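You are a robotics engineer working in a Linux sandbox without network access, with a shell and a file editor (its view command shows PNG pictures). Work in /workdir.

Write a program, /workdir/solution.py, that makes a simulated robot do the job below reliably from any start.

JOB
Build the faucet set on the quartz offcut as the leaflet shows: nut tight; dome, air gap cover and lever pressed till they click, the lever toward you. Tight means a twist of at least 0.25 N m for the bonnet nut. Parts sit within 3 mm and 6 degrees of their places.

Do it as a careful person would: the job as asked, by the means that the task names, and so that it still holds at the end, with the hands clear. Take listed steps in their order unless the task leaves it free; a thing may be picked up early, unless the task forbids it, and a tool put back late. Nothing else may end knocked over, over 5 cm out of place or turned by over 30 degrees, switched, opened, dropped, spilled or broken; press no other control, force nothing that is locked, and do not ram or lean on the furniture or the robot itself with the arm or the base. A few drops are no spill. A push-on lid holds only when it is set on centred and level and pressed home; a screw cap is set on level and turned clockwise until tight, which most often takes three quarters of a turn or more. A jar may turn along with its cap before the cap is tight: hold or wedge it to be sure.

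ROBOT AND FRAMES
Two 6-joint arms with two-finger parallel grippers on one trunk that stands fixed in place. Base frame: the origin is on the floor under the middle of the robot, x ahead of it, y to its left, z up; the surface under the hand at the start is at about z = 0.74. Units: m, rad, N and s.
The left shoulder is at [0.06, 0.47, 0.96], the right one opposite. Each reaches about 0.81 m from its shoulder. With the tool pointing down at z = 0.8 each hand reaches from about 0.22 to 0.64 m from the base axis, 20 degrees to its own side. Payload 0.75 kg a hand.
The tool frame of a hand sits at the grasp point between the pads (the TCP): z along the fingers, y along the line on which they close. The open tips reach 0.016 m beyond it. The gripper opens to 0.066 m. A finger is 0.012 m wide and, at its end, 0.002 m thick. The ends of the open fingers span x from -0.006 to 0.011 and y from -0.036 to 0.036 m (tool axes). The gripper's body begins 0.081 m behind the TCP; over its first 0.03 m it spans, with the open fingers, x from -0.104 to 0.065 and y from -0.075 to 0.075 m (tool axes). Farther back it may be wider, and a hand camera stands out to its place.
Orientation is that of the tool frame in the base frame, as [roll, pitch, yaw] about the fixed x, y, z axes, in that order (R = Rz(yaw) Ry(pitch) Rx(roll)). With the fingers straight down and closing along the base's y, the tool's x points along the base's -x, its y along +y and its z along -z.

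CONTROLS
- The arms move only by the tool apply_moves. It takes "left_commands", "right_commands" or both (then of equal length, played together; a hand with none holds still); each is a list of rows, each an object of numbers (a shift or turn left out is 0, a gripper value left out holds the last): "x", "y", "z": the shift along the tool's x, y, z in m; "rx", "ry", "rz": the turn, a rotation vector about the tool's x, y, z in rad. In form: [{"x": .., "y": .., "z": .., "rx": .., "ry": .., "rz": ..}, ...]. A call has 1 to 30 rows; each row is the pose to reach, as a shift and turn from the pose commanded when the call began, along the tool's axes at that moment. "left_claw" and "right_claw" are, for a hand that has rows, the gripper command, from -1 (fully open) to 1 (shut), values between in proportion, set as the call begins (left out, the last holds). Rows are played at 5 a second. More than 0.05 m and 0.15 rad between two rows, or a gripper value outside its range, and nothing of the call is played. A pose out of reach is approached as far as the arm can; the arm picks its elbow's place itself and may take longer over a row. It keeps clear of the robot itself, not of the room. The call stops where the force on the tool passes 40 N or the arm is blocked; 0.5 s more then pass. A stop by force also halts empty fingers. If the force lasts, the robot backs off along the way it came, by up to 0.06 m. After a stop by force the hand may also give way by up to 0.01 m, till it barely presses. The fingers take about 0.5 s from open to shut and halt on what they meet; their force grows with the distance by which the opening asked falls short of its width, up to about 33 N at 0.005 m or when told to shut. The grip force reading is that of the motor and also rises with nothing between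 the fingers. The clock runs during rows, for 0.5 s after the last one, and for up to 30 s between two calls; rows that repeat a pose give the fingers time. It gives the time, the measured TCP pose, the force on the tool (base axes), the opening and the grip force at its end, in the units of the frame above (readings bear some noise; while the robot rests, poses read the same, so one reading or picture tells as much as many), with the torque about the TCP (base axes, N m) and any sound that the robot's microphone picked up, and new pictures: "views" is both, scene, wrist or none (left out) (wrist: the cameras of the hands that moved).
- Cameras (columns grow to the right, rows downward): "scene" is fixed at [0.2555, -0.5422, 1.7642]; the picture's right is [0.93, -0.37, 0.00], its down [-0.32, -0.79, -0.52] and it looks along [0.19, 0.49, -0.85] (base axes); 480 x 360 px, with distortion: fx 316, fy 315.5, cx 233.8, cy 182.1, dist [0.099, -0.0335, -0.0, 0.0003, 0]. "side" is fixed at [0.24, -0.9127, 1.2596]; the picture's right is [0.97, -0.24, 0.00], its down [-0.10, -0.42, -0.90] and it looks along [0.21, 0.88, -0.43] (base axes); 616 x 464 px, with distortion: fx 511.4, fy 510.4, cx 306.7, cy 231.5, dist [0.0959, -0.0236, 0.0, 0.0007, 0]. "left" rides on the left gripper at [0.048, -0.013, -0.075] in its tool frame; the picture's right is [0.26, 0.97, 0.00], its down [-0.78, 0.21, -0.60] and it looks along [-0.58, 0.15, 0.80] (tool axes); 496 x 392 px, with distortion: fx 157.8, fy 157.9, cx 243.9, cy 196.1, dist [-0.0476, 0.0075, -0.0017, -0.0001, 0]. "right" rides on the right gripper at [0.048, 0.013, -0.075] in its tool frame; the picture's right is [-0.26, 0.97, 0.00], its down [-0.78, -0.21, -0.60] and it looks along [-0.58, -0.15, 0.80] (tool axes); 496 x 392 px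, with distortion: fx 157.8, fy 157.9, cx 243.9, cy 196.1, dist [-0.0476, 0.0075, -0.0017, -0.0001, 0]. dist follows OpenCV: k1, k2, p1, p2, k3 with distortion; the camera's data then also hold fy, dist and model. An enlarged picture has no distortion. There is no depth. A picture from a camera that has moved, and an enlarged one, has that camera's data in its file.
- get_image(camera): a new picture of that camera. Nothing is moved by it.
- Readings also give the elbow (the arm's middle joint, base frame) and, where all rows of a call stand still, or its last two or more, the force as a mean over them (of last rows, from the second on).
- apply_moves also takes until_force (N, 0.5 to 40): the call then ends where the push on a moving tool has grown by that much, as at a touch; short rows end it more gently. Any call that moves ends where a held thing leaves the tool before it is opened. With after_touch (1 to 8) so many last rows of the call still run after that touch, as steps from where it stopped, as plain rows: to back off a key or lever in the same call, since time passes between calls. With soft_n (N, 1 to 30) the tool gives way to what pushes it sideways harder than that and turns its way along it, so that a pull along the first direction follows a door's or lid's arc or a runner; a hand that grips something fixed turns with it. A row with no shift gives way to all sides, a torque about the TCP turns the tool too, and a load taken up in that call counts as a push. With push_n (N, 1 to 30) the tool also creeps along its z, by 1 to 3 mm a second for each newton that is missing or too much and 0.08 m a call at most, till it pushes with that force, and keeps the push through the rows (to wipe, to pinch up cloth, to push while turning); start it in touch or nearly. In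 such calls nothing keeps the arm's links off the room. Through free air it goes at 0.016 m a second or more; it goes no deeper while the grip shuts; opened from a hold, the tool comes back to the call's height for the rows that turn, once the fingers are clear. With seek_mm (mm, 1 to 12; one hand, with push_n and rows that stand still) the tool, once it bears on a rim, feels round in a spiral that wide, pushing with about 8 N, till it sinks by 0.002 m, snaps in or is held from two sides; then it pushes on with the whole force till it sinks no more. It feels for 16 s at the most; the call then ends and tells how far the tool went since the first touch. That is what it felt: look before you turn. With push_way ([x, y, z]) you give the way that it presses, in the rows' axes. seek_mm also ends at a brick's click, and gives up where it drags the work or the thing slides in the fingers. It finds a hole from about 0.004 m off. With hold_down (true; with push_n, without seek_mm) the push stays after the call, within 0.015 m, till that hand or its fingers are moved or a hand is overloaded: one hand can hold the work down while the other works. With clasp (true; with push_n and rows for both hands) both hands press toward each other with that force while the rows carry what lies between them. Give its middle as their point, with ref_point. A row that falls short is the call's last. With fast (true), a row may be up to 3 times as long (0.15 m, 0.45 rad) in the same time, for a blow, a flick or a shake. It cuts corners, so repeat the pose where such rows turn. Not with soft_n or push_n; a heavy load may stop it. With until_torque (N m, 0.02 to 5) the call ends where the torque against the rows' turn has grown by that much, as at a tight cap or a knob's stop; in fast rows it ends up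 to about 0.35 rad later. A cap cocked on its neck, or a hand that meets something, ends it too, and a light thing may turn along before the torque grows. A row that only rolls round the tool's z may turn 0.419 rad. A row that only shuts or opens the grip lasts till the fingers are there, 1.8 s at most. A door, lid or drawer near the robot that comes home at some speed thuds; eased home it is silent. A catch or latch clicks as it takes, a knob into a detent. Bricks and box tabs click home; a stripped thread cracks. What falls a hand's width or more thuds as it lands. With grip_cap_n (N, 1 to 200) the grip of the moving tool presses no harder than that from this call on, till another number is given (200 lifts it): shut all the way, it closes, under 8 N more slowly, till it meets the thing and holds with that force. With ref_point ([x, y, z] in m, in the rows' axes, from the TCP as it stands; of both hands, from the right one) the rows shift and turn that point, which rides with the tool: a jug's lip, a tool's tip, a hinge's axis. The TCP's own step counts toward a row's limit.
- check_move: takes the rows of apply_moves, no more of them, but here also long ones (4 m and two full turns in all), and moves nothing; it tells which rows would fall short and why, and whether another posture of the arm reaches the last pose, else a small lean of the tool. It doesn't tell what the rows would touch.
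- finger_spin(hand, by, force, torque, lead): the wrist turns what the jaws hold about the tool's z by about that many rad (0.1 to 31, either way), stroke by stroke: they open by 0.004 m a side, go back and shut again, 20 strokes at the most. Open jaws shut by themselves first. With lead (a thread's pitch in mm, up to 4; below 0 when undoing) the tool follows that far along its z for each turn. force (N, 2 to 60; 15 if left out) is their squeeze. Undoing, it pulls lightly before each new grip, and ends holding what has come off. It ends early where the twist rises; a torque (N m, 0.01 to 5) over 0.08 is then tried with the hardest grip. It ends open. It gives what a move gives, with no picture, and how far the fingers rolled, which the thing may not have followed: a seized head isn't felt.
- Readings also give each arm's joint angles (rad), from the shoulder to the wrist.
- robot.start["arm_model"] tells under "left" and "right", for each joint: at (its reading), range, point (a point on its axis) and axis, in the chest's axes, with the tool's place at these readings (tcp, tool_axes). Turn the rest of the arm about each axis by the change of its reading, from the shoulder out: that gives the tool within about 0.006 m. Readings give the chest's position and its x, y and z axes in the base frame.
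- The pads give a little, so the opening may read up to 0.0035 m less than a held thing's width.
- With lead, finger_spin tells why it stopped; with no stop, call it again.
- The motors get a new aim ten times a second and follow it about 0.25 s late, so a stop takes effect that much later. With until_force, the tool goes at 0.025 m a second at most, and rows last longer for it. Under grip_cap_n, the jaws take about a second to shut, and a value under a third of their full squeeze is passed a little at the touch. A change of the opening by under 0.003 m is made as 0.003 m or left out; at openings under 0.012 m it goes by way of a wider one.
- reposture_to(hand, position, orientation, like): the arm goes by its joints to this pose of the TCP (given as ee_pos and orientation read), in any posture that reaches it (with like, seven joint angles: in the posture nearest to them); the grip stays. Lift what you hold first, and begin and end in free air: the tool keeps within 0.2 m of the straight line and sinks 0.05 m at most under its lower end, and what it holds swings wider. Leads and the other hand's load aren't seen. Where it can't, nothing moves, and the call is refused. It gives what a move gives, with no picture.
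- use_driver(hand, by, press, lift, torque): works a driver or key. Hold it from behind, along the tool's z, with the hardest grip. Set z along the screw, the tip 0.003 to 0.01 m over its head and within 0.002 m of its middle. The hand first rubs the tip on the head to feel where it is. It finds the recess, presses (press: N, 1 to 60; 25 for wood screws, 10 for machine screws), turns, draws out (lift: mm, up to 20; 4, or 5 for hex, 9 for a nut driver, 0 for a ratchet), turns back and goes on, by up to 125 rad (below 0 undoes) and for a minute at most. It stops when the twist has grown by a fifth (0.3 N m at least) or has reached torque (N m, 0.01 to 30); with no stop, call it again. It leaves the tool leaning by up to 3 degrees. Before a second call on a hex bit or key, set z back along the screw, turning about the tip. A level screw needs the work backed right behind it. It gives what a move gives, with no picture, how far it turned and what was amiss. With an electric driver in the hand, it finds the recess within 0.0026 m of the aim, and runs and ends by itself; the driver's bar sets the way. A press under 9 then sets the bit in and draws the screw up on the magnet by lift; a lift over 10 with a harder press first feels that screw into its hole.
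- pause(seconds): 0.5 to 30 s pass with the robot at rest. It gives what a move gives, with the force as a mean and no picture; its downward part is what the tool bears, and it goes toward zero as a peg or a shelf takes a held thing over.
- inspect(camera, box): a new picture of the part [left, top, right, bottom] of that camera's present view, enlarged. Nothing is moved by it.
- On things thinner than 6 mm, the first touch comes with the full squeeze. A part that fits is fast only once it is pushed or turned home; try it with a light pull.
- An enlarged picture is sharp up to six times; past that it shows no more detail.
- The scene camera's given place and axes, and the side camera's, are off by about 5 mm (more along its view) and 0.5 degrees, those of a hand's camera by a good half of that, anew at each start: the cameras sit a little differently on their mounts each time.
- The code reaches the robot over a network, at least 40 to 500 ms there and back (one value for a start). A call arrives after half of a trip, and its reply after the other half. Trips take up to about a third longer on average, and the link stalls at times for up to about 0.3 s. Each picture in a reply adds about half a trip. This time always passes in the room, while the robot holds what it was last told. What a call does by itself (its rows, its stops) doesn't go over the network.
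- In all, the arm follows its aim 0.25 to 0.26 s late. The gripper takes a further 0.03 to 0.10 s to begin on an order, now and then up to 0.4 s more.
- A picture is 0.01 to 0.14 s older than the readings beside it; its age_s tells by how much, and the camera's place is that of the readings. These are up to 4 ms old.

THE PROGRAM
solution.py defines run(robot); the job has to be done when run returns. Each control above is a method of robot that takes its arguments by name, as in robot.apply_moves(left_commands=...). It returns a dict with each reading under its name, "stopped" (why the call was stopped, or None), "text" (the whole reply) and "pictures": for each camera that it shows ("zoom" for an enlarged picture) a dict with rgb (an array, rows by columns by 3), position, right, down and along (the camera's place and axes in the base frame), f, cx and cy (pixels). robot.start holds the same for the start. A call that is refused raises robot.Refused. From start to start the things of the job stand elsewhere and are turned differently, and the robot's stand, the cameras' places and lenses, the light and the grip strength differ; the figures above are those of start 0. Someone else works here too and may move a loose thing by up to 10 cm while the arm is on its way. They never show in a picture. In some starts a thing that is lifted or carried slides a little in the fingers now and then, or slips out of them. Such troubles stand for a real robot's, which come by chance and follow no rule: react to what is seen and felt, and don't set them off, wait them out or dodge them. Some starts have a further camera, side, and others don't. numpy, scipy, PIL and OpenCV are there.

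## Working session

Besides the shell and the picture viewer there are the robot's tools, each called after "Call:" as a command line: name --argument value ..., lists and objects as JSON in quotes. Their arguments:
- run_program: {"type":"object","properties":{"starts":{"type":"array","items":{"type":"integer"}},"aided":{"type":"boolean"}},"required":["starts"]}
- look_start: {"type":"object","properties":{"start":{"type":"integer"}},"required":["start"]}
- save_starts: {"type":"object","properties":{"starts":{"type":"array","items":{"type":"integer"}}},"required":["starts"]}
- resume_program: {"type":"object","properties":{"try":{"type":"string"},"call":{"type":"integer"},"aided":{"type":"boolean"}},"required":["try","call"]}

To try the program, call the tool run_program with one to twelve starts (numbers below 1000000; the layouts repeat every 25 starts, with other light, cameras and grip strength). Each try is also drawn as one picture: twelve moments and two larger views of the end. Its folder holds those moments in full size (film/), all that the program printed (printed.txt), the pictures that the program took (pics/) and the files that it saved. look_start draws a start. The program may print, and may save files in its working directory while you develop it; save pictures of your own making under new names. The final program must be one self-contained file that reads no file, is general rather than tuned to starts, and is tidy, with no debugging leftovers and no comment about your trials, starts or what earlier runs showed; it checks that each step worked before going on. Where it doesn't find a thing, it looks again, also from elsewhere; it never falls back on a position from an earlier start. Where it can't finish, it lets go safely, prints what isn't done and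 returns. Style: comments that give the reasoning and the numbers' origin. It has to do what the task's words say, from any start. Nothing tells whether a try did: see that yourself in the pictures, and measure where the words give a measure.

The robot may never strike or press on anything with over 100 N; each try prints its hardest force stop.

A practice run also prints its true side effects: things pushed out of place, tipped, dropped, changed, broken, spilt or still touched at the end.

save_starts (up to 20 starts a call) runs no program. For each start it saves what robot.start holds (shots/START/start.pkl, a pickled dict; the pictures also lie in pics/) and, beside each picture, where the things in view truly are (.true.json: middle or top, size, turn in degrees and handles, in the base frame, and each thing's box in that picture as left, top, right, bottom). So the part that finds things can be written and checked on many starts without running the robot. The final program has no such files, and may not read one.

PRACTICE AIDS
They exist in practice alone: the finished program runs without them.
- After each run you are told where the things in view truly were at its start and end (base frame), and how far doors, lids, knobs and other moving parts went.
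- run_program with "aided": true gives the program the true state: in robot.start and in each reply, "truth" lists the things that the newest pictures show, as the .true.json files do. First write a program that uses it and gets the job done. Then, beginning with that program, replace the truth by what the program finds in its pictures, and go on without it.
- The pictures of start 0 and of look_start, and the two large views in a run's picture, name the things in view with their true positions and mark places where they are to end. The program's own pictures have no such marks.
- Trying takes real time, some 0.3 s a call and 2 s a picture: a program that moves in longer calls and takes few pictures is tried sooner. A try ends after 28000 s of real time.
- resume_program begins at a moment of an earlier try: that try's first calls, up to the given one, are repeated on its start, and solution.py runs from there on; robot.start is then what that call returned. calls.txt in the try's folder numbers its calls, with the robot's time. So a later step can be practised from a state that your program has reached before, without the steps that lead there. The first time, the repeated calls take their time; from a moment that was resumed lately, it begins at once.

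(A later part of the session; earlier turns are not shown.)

```bash
cd /workdir; cat src/e_arm.py; cat t20.py; cat t13.py
```

```text
# ----------------------------------------------------------------------------
# An arm's kinematics, in a frame at its shoulder. The joints are waist,
# shoulder, elbow, forearm roll, wrist pitch and tool roll, with the right
# arm's signs for both arms.
# ----------------------------------------------------------------------------

# From robot.start["arm_model"]: the upper arm runs 0.3 m with a 0.06 m crank.
UPPER, CRANK, FOREARM, HAND = np.hypot(0.3, 0.06), np.arctan2(0.06, 0.3), 0.3, 0.1997
# Joint stiffness (N m a rad), from the lag and the force read in pressing on the table.
STIFFNESS = np.array([43.0, 265, 227, 78, 37, 10.4])
PARKED = np.array([0, -0.45, 1.95, 0, 1.5, 0])      # straight ahead, drawn in, fingers down


def links(q):
    """For joint angles (..., 6): the joints' points and axes, and the tool's pose."""
    waist = spin(Z, q[..., 0])
    fore = waist @ spin(Y, q[..., 1] + q[..., 2])
    rolled = fore @ spin(Z, q[..., 3])
    hand = rolled @ spin(Y, q[..., 4]) @ spin(Z, q[..., 5])
    elbow = UPPER * (waist @ spin(Y, q[..., 1] + CRANK))[..., 2]
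    wrist = elbow + FOREARM * fore[..., 2]
    points = [0 * elbow, 0 * elbow, elbow, wrist, wrist, wrist]
    axes = [waist[..., 2], waist[..., 1], waist[..., 1], fore[..., 2], rolled[..., 1], hand[..., 2]]
    return np.stack(points, -2), np.stack(axes, -2), pose(wrist + HAND * hand[..., 2], hand)


def angles(T):
    """Joint angles for tool poses (..., 4, 4), elbow up and wrist bent down."""
    wrist = T[..., :3, 3] - HAND * T[..., :3, 2]
    bend = np.arccos(np.clip((norm(wrist) ** 2 - UPPER ** 2 - FOREARM ** 2) / (2 * UPPER * FOREARM), -1, 1))
    lean = np.arctan2(norm(wrist[..., :2]), wrist[..., 2]) - np.arctan2(
        FOREARM * np.sin(bend), UPPER + FOREARM * np.cos(bend))
    M = (spin(Z, bearing(wrist)) @ spin(Y, lean + bend)).swapaxes(-1, -2) @ T[..., :3, :3]
    return np.stack([bearing(wrist), lean - CRANK, bend + CRANK, bearing(M[..., 2]),
                     np.arccos(np.clip(M[..., 2, 2], -1, 1)), np.arctan2(M[..., 2, 1], -M[..., 2, 0])], -1)


def pointing(azimuth, tilt, roll=0.0):
    """The tool's axes with the fingers leaning from straight down toward an azimuth."""
    return spin(Z, azimuth) @ spin(Y, np.pi - np.asarray(tilt)) @ spin(Z, roll)


def leverage(q):
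    """Each joint's torque (N m) from the arm's weight, taken as 0.8 kg at the
    elbow, at the wrist and in the middle of the hand."""
    points, axes, T = links(q)
    wrist = points[..., 3, :]
    torque = np.zeros(q.shape)
    for place, joints in (points[..., 2, :], 2), (wrist, 3), ((wrist + T[..., :3, 3]) / 2, 5):
        torque[..., :joints] += np.sum(axes * np.cross(place[..., None, :] - points, -7.85 * Z), -1)[..., :joints]
    return torque


def awkwardness(q):
    """A cost for postures: nothing in the easy range, endless out of bounds.

    The bounds keep 0.06 rad or more inside the joints' ranges, and away from the
    stretched elbow and the straight wrist, where the arm moves erratically.
    """
    low, easy_low = np.array([[-1.6, -1.2, 0.68, -2.6, 0.22, -2.95], [-1.4, -0.9, 1.05, -1.2, 0.55, -2.5]])
    high, easy_high = np.array([[1.6, 1.16, 2.75, 2.6, 2.09, 2.95], [1.4, 0.95, 2.4, 1.2, 1.85, 2.5]])
    excess = np.maximum(np.maximum((easy_low - q) / (easy_low - low), (q - easy_high) / (high - easy_high)), 0)
    return np.where(excess.max(-1) > 1, np.inf, (excess ** 2).sum(-1))


# ----------------------------------------------------------------------------
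# An arm. All poses outside this class are in the slab's frame.
# ----------------------------------------------------------------------------

class Arm:
    """One arm, moved by its joint angles.

    Two kinds of error are taken out here. The readings are off the truth by
    what `terms` holds, which is found from pictures of the slab and of the
    fingertips. And each joint lags behind its aim, by an amount that depends
    on the way it last moved.
    """

    # The terms: the shoulder's place and turn; offsets of the five joints after
    # the waist; sag of four joints (rad a N m); the camera's shift and turn on
    # its mount. Their spreads follow the task's figures for these errors.
    SPREAD = np.r_[0.1, 0.1, 0.01, 0.004, 0.004, 0.2, 0.008, 0.008, 0.045, 0.045, 0.045,
                   0.0005, 0.0012, 0.003, 0.005, [0.003] * 3, [0.005] * 3]

    def __init__(self, robot, side):
        self.robot, self.side = robot, side
        start = robot.start
        self.root = pose(np.add(start["chest position"], start["arm_model"][side]["point"][1]))
        self.lens, self.clicks = start["pictures"][side], 0
        self.take(start)
        self.mount = inverse(self.root @ self.read) @ Picture(self.lens).T
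        self.palm = palm(np.sign(self.mount[1, 3]))
        self.aim, self.spring, self.grip = self.read, np.zeros(6), WIDEST
        self.sightings, self.tips = [], None
        self.assume(IDENTITY)

    def take(self, reply):
        self.reply = reply
        self.read = inverse(self.root) @ pose(
            reply[self.side + "_ee_pos"], Rotation.from_euler("xyz", reply[self.side + "_orientation"]).as_matrix())
        self.q, self.width = angles(self.read), reply[self.side + "_width"]
        self.clicks += "snap" in str(reply.get("heard"))

    @property
    def parked(self):
        return np.abs(self.q - PARKED).max() < 0.1

    # Calibration

    def assume(self, slab):
        """Starts the calibration from a rough pose of the slab in the base frame."""
        self.expected = np.r_[difference(inverse(slab) @ self.root, IDENTITY), np.zeros(15)]
        self.terms, self.sightings = self.expected, []
        self.covariance = np.diag(self.SPREAD ** 2)

    def reframe(self, slab):
        """Takes a new pose of the slab for the frame."""
        change = np.r_[difference(inverse(slab) @ self.base, IDENTITY) - self.terms[:6], np.zeros(15)]
        self.terms, self.expected = self.terms + change, self.expected + change

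    @property
    def base(self):
        return pose(self.terms[:3], rot(self.terms[3:6]))

    @staticmethod
    def slack(q, terms):
        """True joint angles less those read."""
        return np.r_[0, terms[6:11]] + np.r_[0, terms[11:15], 0] * leverage(q)

    def tool(self, q=None, terms=None):
        """Where the tool truly is at these readings."""
        q, terms = self.q if q is None else q, self.terms if terms is None else terms
        return pose(terms[:3], rot(terms[3:6])) @ links(q + self.slack(q, terms))[2]

    def seat(self, terms):
        """The camera in the tool's frame."""
        return moved(self.mount, terms[15:18], terms[18:])

    def camera(self, q=None):
        return self.tool(q) @ self.seat(self.terms)

    def joints(self, T):
        """The readings at which the tool truly is at T."""
        true = angles(inverse(self.base) @ T)
        return true - self.slack(true - self.slack(true, self.terms), self.terms)

    def learn(self, picture, T, information, tips=False):
        """Adds a fitted pose of the slab (or of the fingertips) and solves for the terms anew."""
        # What the terms leave unexplained: about 0.4 mm and 0.1 degrees at the camera.
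        lever = np.eye(6)
        lever[:3, 3:] = np.cross(np.eye(3), T[:3, 3] - picture.eye).T
        covariance = np.linalg.inv(information) + lever @ np.linalg.inv(doubt(0.4 * MM, 0.002)) @ lever.T
        sighting = picture.q, inverse(picture.T) @ T, np.linalg.cholesky(np.linalg.inv(covariance)).T
        if tips:
            self.tips = sighting
        else:
            self.sightings.append(sighting)

        def misfits(terms):
            rows = [self.tips[2] @ difference(self.seat(terms) @ self.tips[1], IDENTITY)]
            if self.sightings:
                q, seen, scale = map(np.array, zip(*self.sightings))
                slab = self.tool(q, terms) @ self.seat(terms) @ seen
                rows.extend((scale @ np.hstack([slab[:, :3, 3], rotvec(slab)])[..., None])[..., 0])
            return np.array(rows)

        prior = np.diag(self.SPREAD ** -2.0)
        for robust in False, False, True, True:
            misfit = misfits(self.terms)
            J = np.array([(misfits(self.terms + 1e-6 * e) - misfit).ravel() / 1e-6 for e in np.eye(21)]).T
            # A picture that was fitted wrongly loses its say.
            weight = np.repeat(1 / (1 + robust * (norm(misfit) / 4) ** 4), 6)
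            self.covariance = np.linalg.inv(prior + J.T @ (weight[:, None] * J))
            self.terms = self.terms - self.covariance @ (J.T @ (weight * misfit.ravel())
                                                         + prior @ (self.terms - self.expected))

    # Moving

    @staticmethod
    def lag(q, way):
        """Aim less reading for joints that have just moved the given way (rad):
        friction and uncompensated weight, measured over moves in free air."""
        torque = leverage(q)
        half = np.array([0.003, 0.007, 0.010, 0.004, 0.0045, 0.007]) + np.abs(torque) * [0, 0.0005, 0, 0, 0, 0]
        return way * half - torque * [0, 0.0021, 0.002, 0, 0.003, 0]

    def synchronise(self):
        """Makes the commanded pose, from which all rows count, a known one."""
        aim, T = self.read, self.root @ self.read
        self.take(self.robot.reposture_to(hand=self.side, position=T[:3, 3].tolist(),
                                          orientation=Rotation.from_matrix(T[:3, :3]).as_euler("xyz").tolist()))
        self.aim, self.spring = aim, np.zeros(6)

    def play(self, aims, opening=None, may_stop=False, **options):
        """Plays commanded tool poses as rows."""
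        if opening is not None:
            self.grip = opening
            options[self.side + "_claw"] = float(np.clip(1 - 2 * opening / WIDEST, -1, 1))
        while len(aims):
            # A call takes 30 rows, and a rotation vector flips at half a turn.
            rows = inverse(self.aim) @ aims[:30]
            rows = rows[:max(1, np.cumprod(norm(rotvec(rows)) < 2.8).sum())]
            batch, aims = aims[:len(rows)], aims[len(rows):]
            options[self.side + "_commands"] = [dict(zip(("x", "y", "z", "rx", "ry", "rz"), row)) for row in
                                                np.hstack([rows[:, :3, 3], rotvec(rows)]).tolist()]
            self.take(self.robot.apply_moves(**options))
            # After a stop the robot takes the measured pose for the commanded one.
            self.aim = batch[-1]
            if self.reply["stopped"]:
                self.aim, self.spring = self.read, np.zeros(6)
                if may_stop:
                    return
                raise Trouble(self.reply["stopped"])

    def follow(self, corners, speed=0.2, force=(0, 0, 0), rest=0, **options):
        """Goes through the given readings, along straight lines in joint space.

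        The joints are springs: aiming past a pose by just their deflections
        gives the tool a chosen force there (N) without tipping it.
        """
        q, aim = self.q, angles(self.aim)
        # More than twice the friction is a push on something, which isn't to build up.
        lag, path = np.clip(aim - q - self.spring, self.lag(q, -2), self.lag(q, 2)), []
        for corner in corners:
            step = corner - q
            way = np.sign(step)
            # A joint that already pulls harder than expected keeps its pull over
            # a small step; one that hardly has to move isn't reversed.
            gap = self.lag(corner, way) - lag
            lag = lag + gap * np.clip(np.abs(step) / np.where(gap * way > 0, 0.0015, 0.04), 0, 1)
            self.spring = self.deflection(corner, force)
            goal = corner + lag + self.spring
            probe = links(np.linspace(aim, goal, 9))[2]
            turns = norm(rotvec(inverse(probe[:-1]) @ probe[1:]))
            # Five rows a second; a row may turn 0.15 rad.
            count = 8 * max(norm(np.diff(probe[:, :3, 3], axis=0)).max() * 5 / speed, turns.max() / min(0.13, speed))
            path.extend(np.linspace(aim, goal, 1 + max(1, int(np.ceil(count))))[1:])
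            q, aim = corner, goal
        self.play(links(np.array(path + [aim] * rest))[2], **options)

    def bear(self, force=(0, 0, 0), twist=(0, 0, 0), way=0):
        """Bears on what the tool touches with a force and a twist. Only joints
        that are given a way to move are pulled against their friction, which
        counts toward the 40 N stop."""
        self.spring = self.deflection(self.q, force, twist)
        aim, goal = angles(self.aim), self.q + self.lag(self.q, way) + self.spring
        rows = 2 + int(norm(difference(links(goal)[2], self.aim) * [1, 1, 1, 0.1, 0.1, 0.1]) / 0.012)
        self.play(links(np.vstack([np.linspace(aim, goal, rows)[1:], goal]))[2], may_stop=True)

    def deflection(self, q, force, twist=(0, 0, 0)):
        points, axes, T = links(q)
        return (np.cross(axes, apply(T, PAD) - points) @ (force @ self.base[:3, :3]) + axes @ (twist @ self.base[:3, :3])) / STIFFNESS

    def line(self, T):
        """Readings along the straight way from here to T, a centimetre or 6 degrees apart."""
        here = self.tool()
        way = difference(T, here)
        steps = np.linspace(0, 1, 2 + int(max(norm(way[:3]) / 0.01, norm(way[3:]) / 0.1)))[1:, None]
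        return self.joints(moved(here, steps * way[:3], steps * way[3:]))

    def settle(self, T, within=1 * MM, tries=5):
        """Repeats a move till the tool is at T; upright, twice the error is allowed."""
        for _ in range(tries):
            if norm(difference(T, self.tool()) * [1, 1, 0.5, 0.05, 0.05, 0.05]) < within:
                return True
            self.follow([self.joints(T)], speed=0.04, rest=1)
        return False

    def set_grip(self, opening, rows=3, **options):
        self.play(np.array([self.aim] * rows), opening, **options)

    # Seeing

    def find_tips(self):
        """Ties the camera to the open fingertips."""
        picture = self.look(apply(self.tool(), [3 * MM, 0, 5 * MM]), 0.04)
        picture.T, picture.scene = self.mount, []
        T, information = fit([picture], TIPS, IDENTITY, doubt(3 * MM, 0.005), (16, 10, 6, 3, 1.5))
        note("tips", picture, [(TIPS, T)], support=picture.support(TIPS, T), off=difference(T, IDENTITY) * 1000)
        self.learn(picture, T, information, tips=True)

    def look(self, point, radius):
        """An enlarged picture round a point, posed by the calibration."""
        x = apply(inverse(self.camera()), point)
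        flat = x[:2] / max(x[2], 0.01)
        k1, k2 = self.lens["dist"][:2]
        square = min(flat @ flat, 4)
        size = np.array(self.lens["rgb"].shape[1::-1])
        middle = flat * (1 + k1 * square + k2 * square ** 2) * self.lens["f"] + [self.lens["cx"], self.lens["cy"]]
        # Past six times there is no more detail.
        half = size * np.clip(radius / norm(x) * (1 + square) ** 0.75 * self.lens["f"] / size[1], 1 / 12, 1 / 2)
        middle = np.clip(middle, half, size - half)
        box = np.r_[middle - half, middle + half].round().astype(int).tolist()
        picture = Picture(self.robot.inspect(camera=self.side, box=box)["pictures"]["zoom"])
        # The joints creep on at rest, so the picture's own place is the latest reading.
        self.read = pose((inverse(self.root) @ picture.T @ inverse(self.mount))[:3, 3], self.read[:3, :3])
        picture.q = self.q = angles(self.read)
        picture.T = self.camera()
        picture.scene = [(fingers(round(self.width / MM)), self.tool())]
        return picture
from dev import *
import re
def stripes(pictures,T,half=3.5,eps=0.01):
    turns=np.arange(-180,180,0.5)*DEG
    line=np.linspace((-16,0,83.8),(-57,0,82.1),30)*MM
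    base=T@pose(R=spin(Z,-bearing(T[:3,0])))
    points=apply(base,line@spin(Z,turns).swapaxes(1,2))
    score=0
    for p in pictures:
        way=unit(points[:,-1:]-points[:,:1]); side=unit(np.cross(way,points-p.eye))
        px=p.project(points[:,:,None]+np.linspace(-half,half,9)[:,None]*MM*side[:,:,None])
        along=unit(px[:,-1:]-px[:,:1])
        dx,dy=(sample(s[...,0],px)*SLOPE_UNIT for s in p.slopes)
        seen=(unhidden(p.eye,points.reshape(-1,3),p.scene).reshape(points.shape[:2])&p.inside(px[:,:,4]))[...,None]
        across=(dx*along[...,1]-dy*along[...,0])*seen
        score=score+(across.mean(1)**2).mean(1)/(((dx**2+dy**2)*seen).mean((1,2))+eps**2)
    return turns,score
D=[]
for run in sorted(glob.glob('runs/019_*')+glob.glob('runs/020_*')):
    run=run[5:]; name='soap pump'
    lines=[l for l in open(rdir(run)+'/notes.txt') if 'mounted '+name in l]
    if not lines: continue
    C={c[0]:c for c in unpickle(rdir(run)+'/calls.pkl')}
    ids=[(int(re.match(r'\[(\d+)\] #(\d+)',l)[1]),int(re.match(r'\[(\d+)\] #(\d+)',l)[2])) for l in lines]
    L=logs(run,[i for _,i in ids])
    for (c,i),(c2,j) in zip(ids[::2],ids[1::2]):
        pics=[L[i],L[j]]
        tr=[t for k in range(c,c-8,-1) for t in (C[k][3].get('truth') or []) if t['name']==NAMES[name]]
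        sl=[t for k in range(c,c-8,-1) for t in (C[k][3].get('truth') or []) if 'quartz' in t['name']]
        true=wrap((tr[0]['yaw']-sl[0]['yaw'])*DEG)/DEG; old=pics[0].items[0][1]; s=f'{run} true {true:4.0f} old {bearing(old[:3,0])/DEG-true:5.1f}'
        for half,eps in ((3,0.01),(4,0.01),(3,0.025)):
            turns,sc=stripes(pics,old,half,eps); k=sc.argmax(); s+=f' | {turns[k]/DEG-true:5.1f} {sc[k]:.2f} {sc[np.abs(wrap(turns-turns[k]))>15*DEG].max():.2f}'
        print(s,flush=True)
from dev import *
import dev
LEGS=[]
def note(tag,picture=None,items=(),**v):
    if 'plan' in tag: LEGS.append(v['legs'])
dev.note=note
def fake(run,name):
    st=pickle.load(open(f'/workdir/runs/{run}/cp_{name}.pkl','rb')); r=FakeRobot(0); r.start=pickle.load(open(f'/workdir/runs/{run}/start.pkl','rb')); w=Hands(r)
    for a,d in zip(w.arms,st['arms']): a.__dict__.update(d)
    for p,d in zip(w.parts,st['parts']): p.__dict__.update(d)
    w.leaflet=[(LEAFLET,T) for T in st['leaflet']]
    return w
if __name__=='__main__':
    w=fake('019_start163','done7'); p=w.parts[8]
    print('middle',p.middle*1000,'axis',p.T[:3,2],'leaf',w.leaflet[0][1][:3,3], 'shoulder',w.arms[1].base[:3,3]*1000)
    arm=w.arms[1]; cloud=w.cloud(p)
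    R = pointing(*(g.ravel() for g in np.meshgrid(YAWS, np.arange(20,80,4)*DEG, np.arange(-90, 91, 15) * DEG)))
    for hold in p.bands+[band((0,0,10),Z,22.5),band((0,0,20),Z,22.5)]:
      askew=np.abs(R[:, :, 1] @ p.T[:3, :3] @ hold.axis)
      for pad in PAD,PINCH:
        tools=pose(apply(p.T,hold.centre)-R@pad,R)[askew<0.38]
        q=arm.joints(tools); hr=w.headroom(arm,tools,0.057)
        ok=np.flatnonzero((q[:,2]>0.5)&(hr>-0.7*MM)&(q[:,1]<1.25))
        print('band',hold.centre*1000,pad*1000,len(ok))
        for k in ok[np.argsort(q[ok,1])][:4]: print('    ',q[k].round(2),'tilt',round(np.arccos(-tools[k,2,2])/DEG),'hr',round(hr[k]*1000,1),'room',round(w.room(arm,tools[k],cloud,0.057,0.01)*1000,1),awkwardness(q[k]),awkwardness(arm.joints(raised(tools[k],0.03))))
    print(len(w.makeshifts(p)), w.plan(p), LEGS)
```

```bash
cd /workdir; cat src/a_geometry.py src/b_shapes.py src/c_models.py
```

```text
from collections import namedtuple
from contextlib import suppress
from functools import cached_property, lru_cache, partial
from itertools import islice, pairwise

import cv2
import numpy as np
from scipy.spatial import ConvexHull, cKDTree
from scipy.spatial.transform import Rotation

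MM = 0.001
DEG = np.pi / 180
X, Y, Z = np.eye(3)
IDENTITY = np.eye(4)


class Trouble(Exception):
    """A step didn't work out."""


# ----------------------------------------------------------------------------
# Poses: 4x4 matrices, in metres
# ----------------------------------------------------------------------------

def rot(vector):
    vector = np.asarray(vector, float)
    return Rotation.from_rotvec(vector.reshape(-1, 3)).as_matrix().reshape(vector.shape + (3,))


def spin(axis, angles):
    """Turns by any number of angles about one unit axis."""
    angles, K = np.asarray(angles)[..., None, None], np.cross(np.eye(3), axis)
    return np.eye(3) + np.sin(angles) * K + (1 - np.cos(angles)) * (K @ K)


def rotvec(R):
    return Rotation.from_matrix(R[..., :3, :3]).as_rotvec()


def pose(p=(0, 0, 0), R=np.eye(3)):
    T = np.zeros(np.broadcast_shapes(np.shape(p)[:-1], np.shape(R)[:-2]) + (4, 4))
    T[..., :3, :3], T[..., :3, 3], T[..., 3, 3] = R, p, 1
    return T


def inverse(T):
    R = T[..., :3, :3].swapaxes(-1, -2)
    return pose(-(R @ T[..., :3, 3:])[..., 0], R)


def apply(T, points):
    return np.asarray(points) @ T[:3, :3].T + T[:3, 3]


def moved(T, shift=(0, 0, 0), turn=(0, 0, 0)):
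    """T shifted, and turned about its own origin, both along the outer axes."""
    return pose(T[..., :3, 3] + shift, rot(turn) @ T[..., :3, :3])


def orbit(T, point, turn):
    """T turned about a point, by a rotation vector."""
    return pose(point, rot(turn)) @ pose(-np.asarray(point)) @ T


def difference(A, B):
    """The shift and turn that bring B to A, as six numbers."""
    return np.r_[A[:3, 3] - B[:3, 3], rotvec(A[:3, :3] @ B[:3, :3].T)]


def norm(v):
    return np.linalg.norm(v, axis=-1)


def unit(v):
    v = np.asarray(v, float)
    return v / np.maximum(norm(v)[..., None], 1e-12)


def wrap(angle):
    return (angle + np.pi) % (2 * np.pi) - np.pi


def bearing(v):
    return np.arctan2(v[..., 1], v[..., 0])


def swing(a, b):
    """The smallest turn, as a rotation vector, that brings direction a to b."""
    axis = np.cross(a, b)
    if norm(axis) < 1e-9:
        return np.pi * unit(np.cross(a, [0.6, 0.8, 0.1])) * (np.dot(a, b) < 0)
    return unit(axis) * np.arctan2(norm(axis), np.dot(a, b))


def angle_between(a, b):
    return np.arccos(np.clip(np.sum(unit(a) * unit(b), -1), -1, 1))


# ----------------------------------------------------------------------------
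# Solids: what a camera can see of them and what a hand can bump into
# ----------------------------------------------------------------------------

GREY, WHITE, BRASS, BLUE, RED, DARK = range(6)
COLOURS = {"white": WHITE, "brass": BRASS, "blue": BLUE, "red": RED, "dark": DARK}


def spaced(a, b, step):
    """Points about a step apart along the line from a to b."""
    n = max(1, int(round(norm(b - a) / step)))
    return a + (b - a) * ((np.arange(n) + 0.5) / n)[:, None]


def edge_rows(points, tangent, normal_a, normal_b, crease):
    """Edge samples: place, direction, both faces' normals, and how plainly the
    edge shows where it isn't part of the outline (0 to 1)."""
    columns = [np.broadcast_to(c, points.shape) for c in (points, tangent, normal_a, normal_b)]
    return np.column_stack(columns + [np.full(len(points), float(crease))])


def transformed(table, T):
    """A table of a place and directions to each row, moved by T."""
    table = table.copy()
    for k in range(0, table.shape[1] - 2, 3):
        table[:, k:k + 3] = table[:, k:k + 3] @ T[:3, :3].T
    table[:, :3] += T[:3, 3]
    return table


class Turned:
    """A solid of revolution. The profile lists (radius, height[, crease]) in
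    mm with the material on its left; one that doesn't end on the axis closes
    on itself."""

    def __init__(self, material, profile, at=(0, 0, 0), axis=Z, step=2 * MM):
        self.material = material
        self.frame = pose(np.array(at) * MM, rot(swing(Z, unit(axis))))
        closed = profile[0][0] > 0
        crease = [p[2] if len(p) > 2 else 0 for p in profile]
        corners = np.array([p[:2] for p in profile], float) * MM
        self.a = corners if closed else corners[:-1]
        self.b = np.roll(corners, -1, 0)[:len(self.a)]
        flat = unit(self.b - self.a)[:, ::-1] * [1, -1]
        self.radius = norm(corners).max()

        def ring(r, z, count, phase=0.0):
            t = (np.arange(count) + phase) * 2 * np.pi / count
            return np.column_stack([r * np.cos(t), r * np.sin(t), np.full(count, z)])

        edges, skin = [], []
        for i, (r, z) in enumerate(corners):
            if r > 0:
                n = max(16, int(2 * np.pi * r / step))
                edges.append(edge_rows(ring(r, z, n), ring(1, 0, n, n / 4), ring(*flat[i - 1], n),
                                       ring(*flat[i], n), crease[i]))
        for a, b, normal in zip(self.a, self.b, flat):
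            # 64 facets keep the outline within 0.12 % of the radius.
            for r, z in spaced(a, b, step) if abs(normal[0]) > 0.05 else ():
                edges.append(edge_rows(ring(r, z, 64), ring(*unit(b - a), 64), ring(*normal, 64, -0.5),
                                       ring(*normal, 64, 0.5), 0))
            bands = spaced(a, b, 1.5 * step)
            for r, z in bands:
                n = max(4, int(2 * np.pi * r / (1.5 * step)))
                area = 2 * np.pi * r * norm(b - a) / len(bands)
                skin.append(np.column_stack([ring(r, z, n), ring(*normal, n), np.full(n, area / n)]))
        self.edges, self.skin = transformed(np.vstack(edges), self.frame), transformed(np.vstack(skin), self.frame)
        self.middle = self.frame[:3, 3]

    def hit(self, origin, rays):
        """The multiple of each ray at which it first meets the solid."""
        o, d = (origin - self.middle) @ self.frame[:3, :3], rays @ self.frame[:3, :3]
        rise = self.b[:, 1] - self.a[:, 1]
        rise = np.where(np.abs(rise) < 2e-5, 2e-5, rise)     # a flat face as a very blunt cone
        slope = (self.b[:, 0] - self.a[:, 0]) / rise
        r0, dr = self.a[:, 0] + slope * (o[2] - self.a[:, 1]), slope * d[:, 2:]
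        A = (d[:, :2] ** 2).sum(1)[:, None] - dr ** 2
        B = (d[:, :2] @ o[:2])[:, None] - r0 * dr
        square = B * B - A * (o[:2] @ o[:2] - r0 ** 2)
        root, A = np.sqrt(np.maximum(square, 0)), np.where(A == 0, 1e-18, A)
        best = np.full(len(d), np.inf)
        for t in (-B - root) / A, (-B + root) / A:
            along = (o[2] + t * d[:, 2:] - self.a[:, 1]) / rise
            best = np.minimum(best, np.where((square >= 0) & (along >= 0) & (along <= 1) & (t > 0), t, np.inf).min(1))
        return best


class Hull:
    """The convex hull of corners given in mm."""

    def __init__(self, material, corners, crease=1.0, step=2 * MM):
        self.material = material
        hull = ConvexHull(np.array(corners, float) * MM)
        self.corners = hull.points[hull.vertices]
        self.planes = np.unique(hull.equations.round(7) + 0.0, axis=0)
        self.middle = self.corners.mean(0)
        self.radius = norm(self.corners - self.middle).max()
        edges, skin = [], []
        for i, (facet, neighbours) in enumerate(zip(hull.simplices, hull.neighbors)):
            normal = hull.equations[i, :3]
            for k, j in enumerate(neighbours):
                bend = angle_between(normal, hull.equations[j, :3])
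                if j > i and bend > 1e-3:
                    a, b = hull.points[np.delete(facet, k)]
                    edges.append(edge_rows(spaced(a, b, step), unit(b - a), normal, hull.equations[j, :3],
                                           crease * (bend > 30 * DEG)))
            a, b, c = hull.points[facet]
            lines = zip(spaced(a, b, 1.5 * step), spaced(c, b, 1.5 * step * norm(b - c) / norm(b - a)))
            points = np.vstack([spaced(u, v, 1.5 * step) for u, v in lines])
            area = norm(np.cross(b - a, c - a)) / 2
            skin.append(np.hstack([points, np.tile([*normal, area / len(points)], (len(points), 1))]))
        self.edges, self.skin = np.vstack(edges), np.vstack(skin)

    def hit(self, origin, rays):
        rate = rays @ self.planes[:, :3].T
        t = -(self.planes[:, :3] @ origin + self.planes[:, 3]) / np.where(rate == 0, 1e-18, rate)
        enter, leave = np.where(rate < 0, t, -np.inf).max(1), np.where(rate >= 0, t, np.inf).min(1)
        return np.where((enter <= leave) & (enter > 0), enter, np.inf)


def block(material, xs, ys, zs, **options):
    return Hull(material, [(x, y, z) for x in xs for y in ys for z in zs], **options)


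def rod(material, radius, start, end):
    way = np.subtract(end, start)
    return Turned(material, [(0, 0), (radius, 0), (radius, norm(way)), (0, norm(way))], start, way)


class Shape:
    """Solids that move as one."""

    def __init__(self, *solids):
        self.solids = solids
        self.edges = np.vstack([s.edges for s in solids])
        self.skin = np.vstack([s.skin for s in solids])
        self.colours = np.concatenate([[COLOURS.get(s.material, GREY)] * len(s.skin) for s in solids])
        self.chrome = np.concatenate([[s.material == "chrome"] * len(s.skin) for s in solids])
        self.hull = self.edges[ConvexHull(self.edges[:, :3]).vertices, :3]
        self.middle = (self.hull.min(0) + self.hull.max(0)) / 2
        self.radius = norm(self.hull - self.middle).max()
        points = np.vstack([self.edges[:, :3], self.skin[:, :3]])
        self.cloud = points[np.unique(np.floor(points / (3 * MM)), axis=0, return_index=True)[1]]

    def hit(self, T, origin, rays):
        origin, rays = (origin - T[:3, 3]) @ T[:3, :3], rays @ T[:3, :3]
        best, directions = np.full(len(rays), np.inf), unit(rays)
        for solid in self.solids:
            to = solid.middle - origin
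            near = np.flatnonzero(to @ to - (directions @ to) ** 2 < solid.radius ** 2)
            if len(near):
                best[near] = np.minimum(best[near], solid.hit(origin, rays[near]))
        return best


class Assembly:
    """The slab's shape with parts mounted on it, to be fitted as one. The parts
    lend only their round cores, which look the same however they are turned."""

    def __init__(self, slab, parts):
        self.members = [(slab, IDENTITY)] + parts
        self.edges = np.vstack([slab.edges] + [transformed(shape.edges[norm(shape.edges[:, :2]) < 0.03], T) for shape, T in parts])

    def hit(self, T, origin, rays):
        return np.min([shape.hit(T @ U, origin, rays) for shape, U in self.members], 0)


def gap(hulls, T, points, limit=0.04):
    """About how far the nearest point lies outside convex solids at the pose T."""
    local = apply(inverse(T), points)
    corners = np.vstack([hull.corners for hull in hulls])
    for k in range(3):
        local = local[(local[:, k] > corners[:, k].min() - limit) & (local[:, k] < corners[:, k].max() + limit)]
    for hull in hulls:
        near = local[norm(local - hull.middle) < hull.radius + limit]
        if len(near):
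            limit = min(limit, (hull.planes[:, :3] @ near.T + hull.planes[:, 3:]).max(0).min())
    return limit


def unhidden(eye, points, scene):
    """Which points can be seen from the eye past a list of (shape, pose)."""
    clear = np.ones(len(points), bool)
    for shape, T in scene:
        clear[clear] = shape.hit(T, eye, points[clear] - eye) > 1
    return clear




# ----------------------------------------------------------------------------
# The kit, in mm, as measured in enlarged pictures. A part's frame has its
# origin on the axis at the bottom, z up, and its front (tube, key, handle,
# nozzle) toward -x: the way it stands in the finished set.
# ----------------------------------------------------------------------------

FINE = 1.5 * MM

BASE_RING = Shape(Turned("chrome", [(21.9, 0, 0.7), (29, 0, 0.7), (29, 5), (26.8, 9.8, 1), (21.9, 9.8, 1)], step=FINE))
BEARING_RING = Shape(Turned("white", [(21.9, 0, 1), (27, 0, 1), (27, 3.2, 0.3), (26.2, 4), (22.9, 4, 0.3),
                                      (21.9, 3, 1)], step=FINE))
RINGS = BASE_RING, BEARING_RING
SPOUT = Shape(Turned("chrome", [(22, 0, 0.5), (27, 0, 1), (27, 48, 1), (22, 48, 1)]),
              rod("chrome", 10, (-25, 0, 20.4), (-167, 0, 73)), rod("chrome", 10, (-164, 0, 75), (-180, 0, 64)),
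              Turned("chrome", [(0, 44.7), (11, 44.7, 1), (11, 64, 0.5), (0, 64)], at=(-180, 0, 0)))
CARTRIDGE = Shape(Turned("blue", [(0, 0), (15.9, 0, 0.5), (17.35, 1.5), (17.35, 35.3, 0.7), (15.4, 36.6, 0.3),
                                  (12.45, 36.6, 0.7), (12.45, 53.7, 0.7), (10.5, 55.2, 0.3), (0, 55.2)], step=FINE),
                  block("white", (-4.4, 4.4), (-4.4, 4.4), (55.2, 73), step=FINE),
                  Hull("red", [(x, side * y, z) for x in (-20.5, -17) for side in (1, -1)
                               for y, z in ((0.8, 12), (2.6, 16), (2.6, 24.5))], step=FINE))
NUT = Shape(Turned("brass", [(22, 0, 1), (26.35, 0, 1), (26.35, 24, 1), (13, 24, 1), (13, 20, 0.5), (22, 20)],
                   step=FINE))
DOME = Shape(Turned("chrome", [(22, 0, 1), (26.2, 0, 1), (26.2, 8), (24.1, 11.5), (21, 13.2), (13.2, 14.2, 1),
                               (13.2, 0, 0.3)], step=FINE))
LEVER = Shape(Turned("chrome", [(0, 0), (19.5, 0, 1), (19.5, 19), (16, 24.6, 1), (0, 24.6)]),
              Hull("chrome", [(x, y, z - d) for x, z in ((-17, 21.2), (-97, 34)) for y in (-8.1, 8.1) for d in (0, 6)]))
COVER = Shape(Turned("chrome", [(0, 44), (20.1, 44), (20.1, 0), (22.5, 0, 1), (22.5, 46), (20.1, 52, 1), (0, 52)]),
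              Turned("dark", [(0, 43), (19.5, 43), (19.5, 0, 1), (20, 0), (20, 44), (0, 44)]))
PUMP = Shape(Turned("white", [(0, 0), (3.1, 0), (5.6, 2.5), (5.6, 44.5), (0, 44.5)], step=FINE),
             Turned("chrome", [(0, 44.5), (12.9, 44.5, 1), (12.9, 59, 1), (5.1, 59, 0.7), (5.1, 75, 0.7),
                               (12.9, 75, 1), (12.9, 88), (11.4, 89.5, 1), (0, 89.5)], step=FINE),
             rod("chrome", 3.5, (-12, 0, 84), (-60, 0, 82)), rod("chrome", 3.3, (-59, 0, 83), (-66, 0, 74)))

# The slab with what is fixed to it: the faucet body, the air gap's stub and
# the soap flange. The origin is on the body's axis in the slab's top face.
SIDE = 95
SLAB = Shape(block("quartz", (-60, 60), (-140, 140), (-30, 0), step=4 * MM),
             Turned("brass", [(0, 0), (21.1, 0, 1), (21.1, 17.9, 1), (21.1, 20.1, 1), (21.1, 46.9, 1), (21.1, 49.1, 1),
                              (21.1, 74.5), (19.6, 76, 0.7), (19, 76, 0.7), (17.8, 74.8, 0.5), (17.8, 51), (0, 51)]),
             Turned("white", [(0, 0), (24, 0, 1), (24, 3, 0.5), (18.6, 3, 1), (18.6, 39, 0.5), (15.5, 42, 0.3),
                              (0, 42)], at=(0, SIDE, 0)),
             Turned("chrome", [(0, 0), (19.4, 0, 1), (19.4, 14, 1), (8.7, 14, 1), (6, 11.5, 1), (6, 1), (0, 1)],
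                    at=(0, -SIDE, 0)))


def peg(x, y, radius, height):
    return Turned("wood", [(0, -55), (radius, -55, 0.5), (radius, height - 55, 1), (0, height - 55)], (x, y, 0),
                  step=3 * MM)


# The kit board under the slab, with its stands, in the slab's frame.
BOARD_X, BOARD_Y, BOARD_TOP, TABLE_TOP, TABLE_EDGE = (-150, 170), (-440, 440), -55.5, -67.5, -290
BOARD = Shape(block("wood", BOARD_X, BOARD_Y, (TABLE_TOP, BOARD_TOP), step=8 * MM))
RING_PEGS = np.array([(-75, y, -48) for y in (215, 300, 385)])      # where a ring rests on a peg's shoulder
LEVER_PEG = np.array([120, -215, -50])
STANDS = Shape(peg(70, 215, 20.5, 33), peg(70, 395, 11.5, 44), peg(120, -215, 16, 5), peg(120, -215, 5, 18),
               peg(120, -300, 16, 43), *(peg(x, y, r, h) for x, y, _ in RING_PEGS for r, h in ((24, 7), (20, 11))))
# The A3 leaflet leans back on its easel, somewhere along the back of the board.
LEAFLET = Shape(Hull("white", [(x, y, z) for x, z in ((188, -67), (340, 200), (400, -67)) for y in (-213, 213)],
                     step=8 * MM))


# ----------------------------------------------------------------------------
# The gripper, in mm along the tool's axes, from the task's figures and from
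# pictures that one hand took of the other
# ----------------------------------------------------------------------------

WIDEST = 0.066
# Cuts through a finger: z, the span in x, and the span in y beyond half the opening.
FINGER_CUTS = [(16, (-1.3, 8.4), (0.2, 1.9)), (-20, (-13.6, 16.5), (3.3, 15.6)), (-36, (-24, 20), (4, 22)),
               (-52, (-33, 30), (5, 26)), (-75, (-26, 21), (6, 25))]
PAD = np.array([3.5, 0, 8]) * MM       # the middle of a fingertip's solid end
PINCH = np.array([5, 0, 13]) * MM      # where the tapered fingers bear on a part


@lru_cache(maxsize=64)
def fingers(opening_mm, cuts=len(FINGER_CUTS)):
    return Shape(*(Hull("black", [(x, side * (opening_mm / 2 + y), z) for z, xs, ys in pair for x in xs for y in ys],
                        crease=0, step=(1 if cuts == 2 else 6) * MM)
                   for side in (1, -1) for pair in zip(FINGER_CUTS, FINGER_CUTS[1:cuts])))


TIPS = Shape(*fingers(round(WIDEST / MM), 2).solids)
TIPS.edges = TIPS.edges[TIPS.edges[:, 2] > -17 * MM]        # without the cut where the model ends


@lru_cache(maxsize=2)
def palm(camera_side):
    """The rail, the wrist, the hand camera on its stalk and the bracket opposite."""
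    coarse = dict(step=10 * MM)
    return Shape(block("black", (-30, 20), (-75, 75), (-105, -75), **coarse),
                 block("black", (-34, 30), (-35, 35), (-215, -105), **coarse),
                 block("black", (20, 65), (-2 * camera_side, 32 * camera_side), (-96, -68), **coarse),
                 block("black", (-125, -30), (-26, 26), (-148, -92), **coarse))
```

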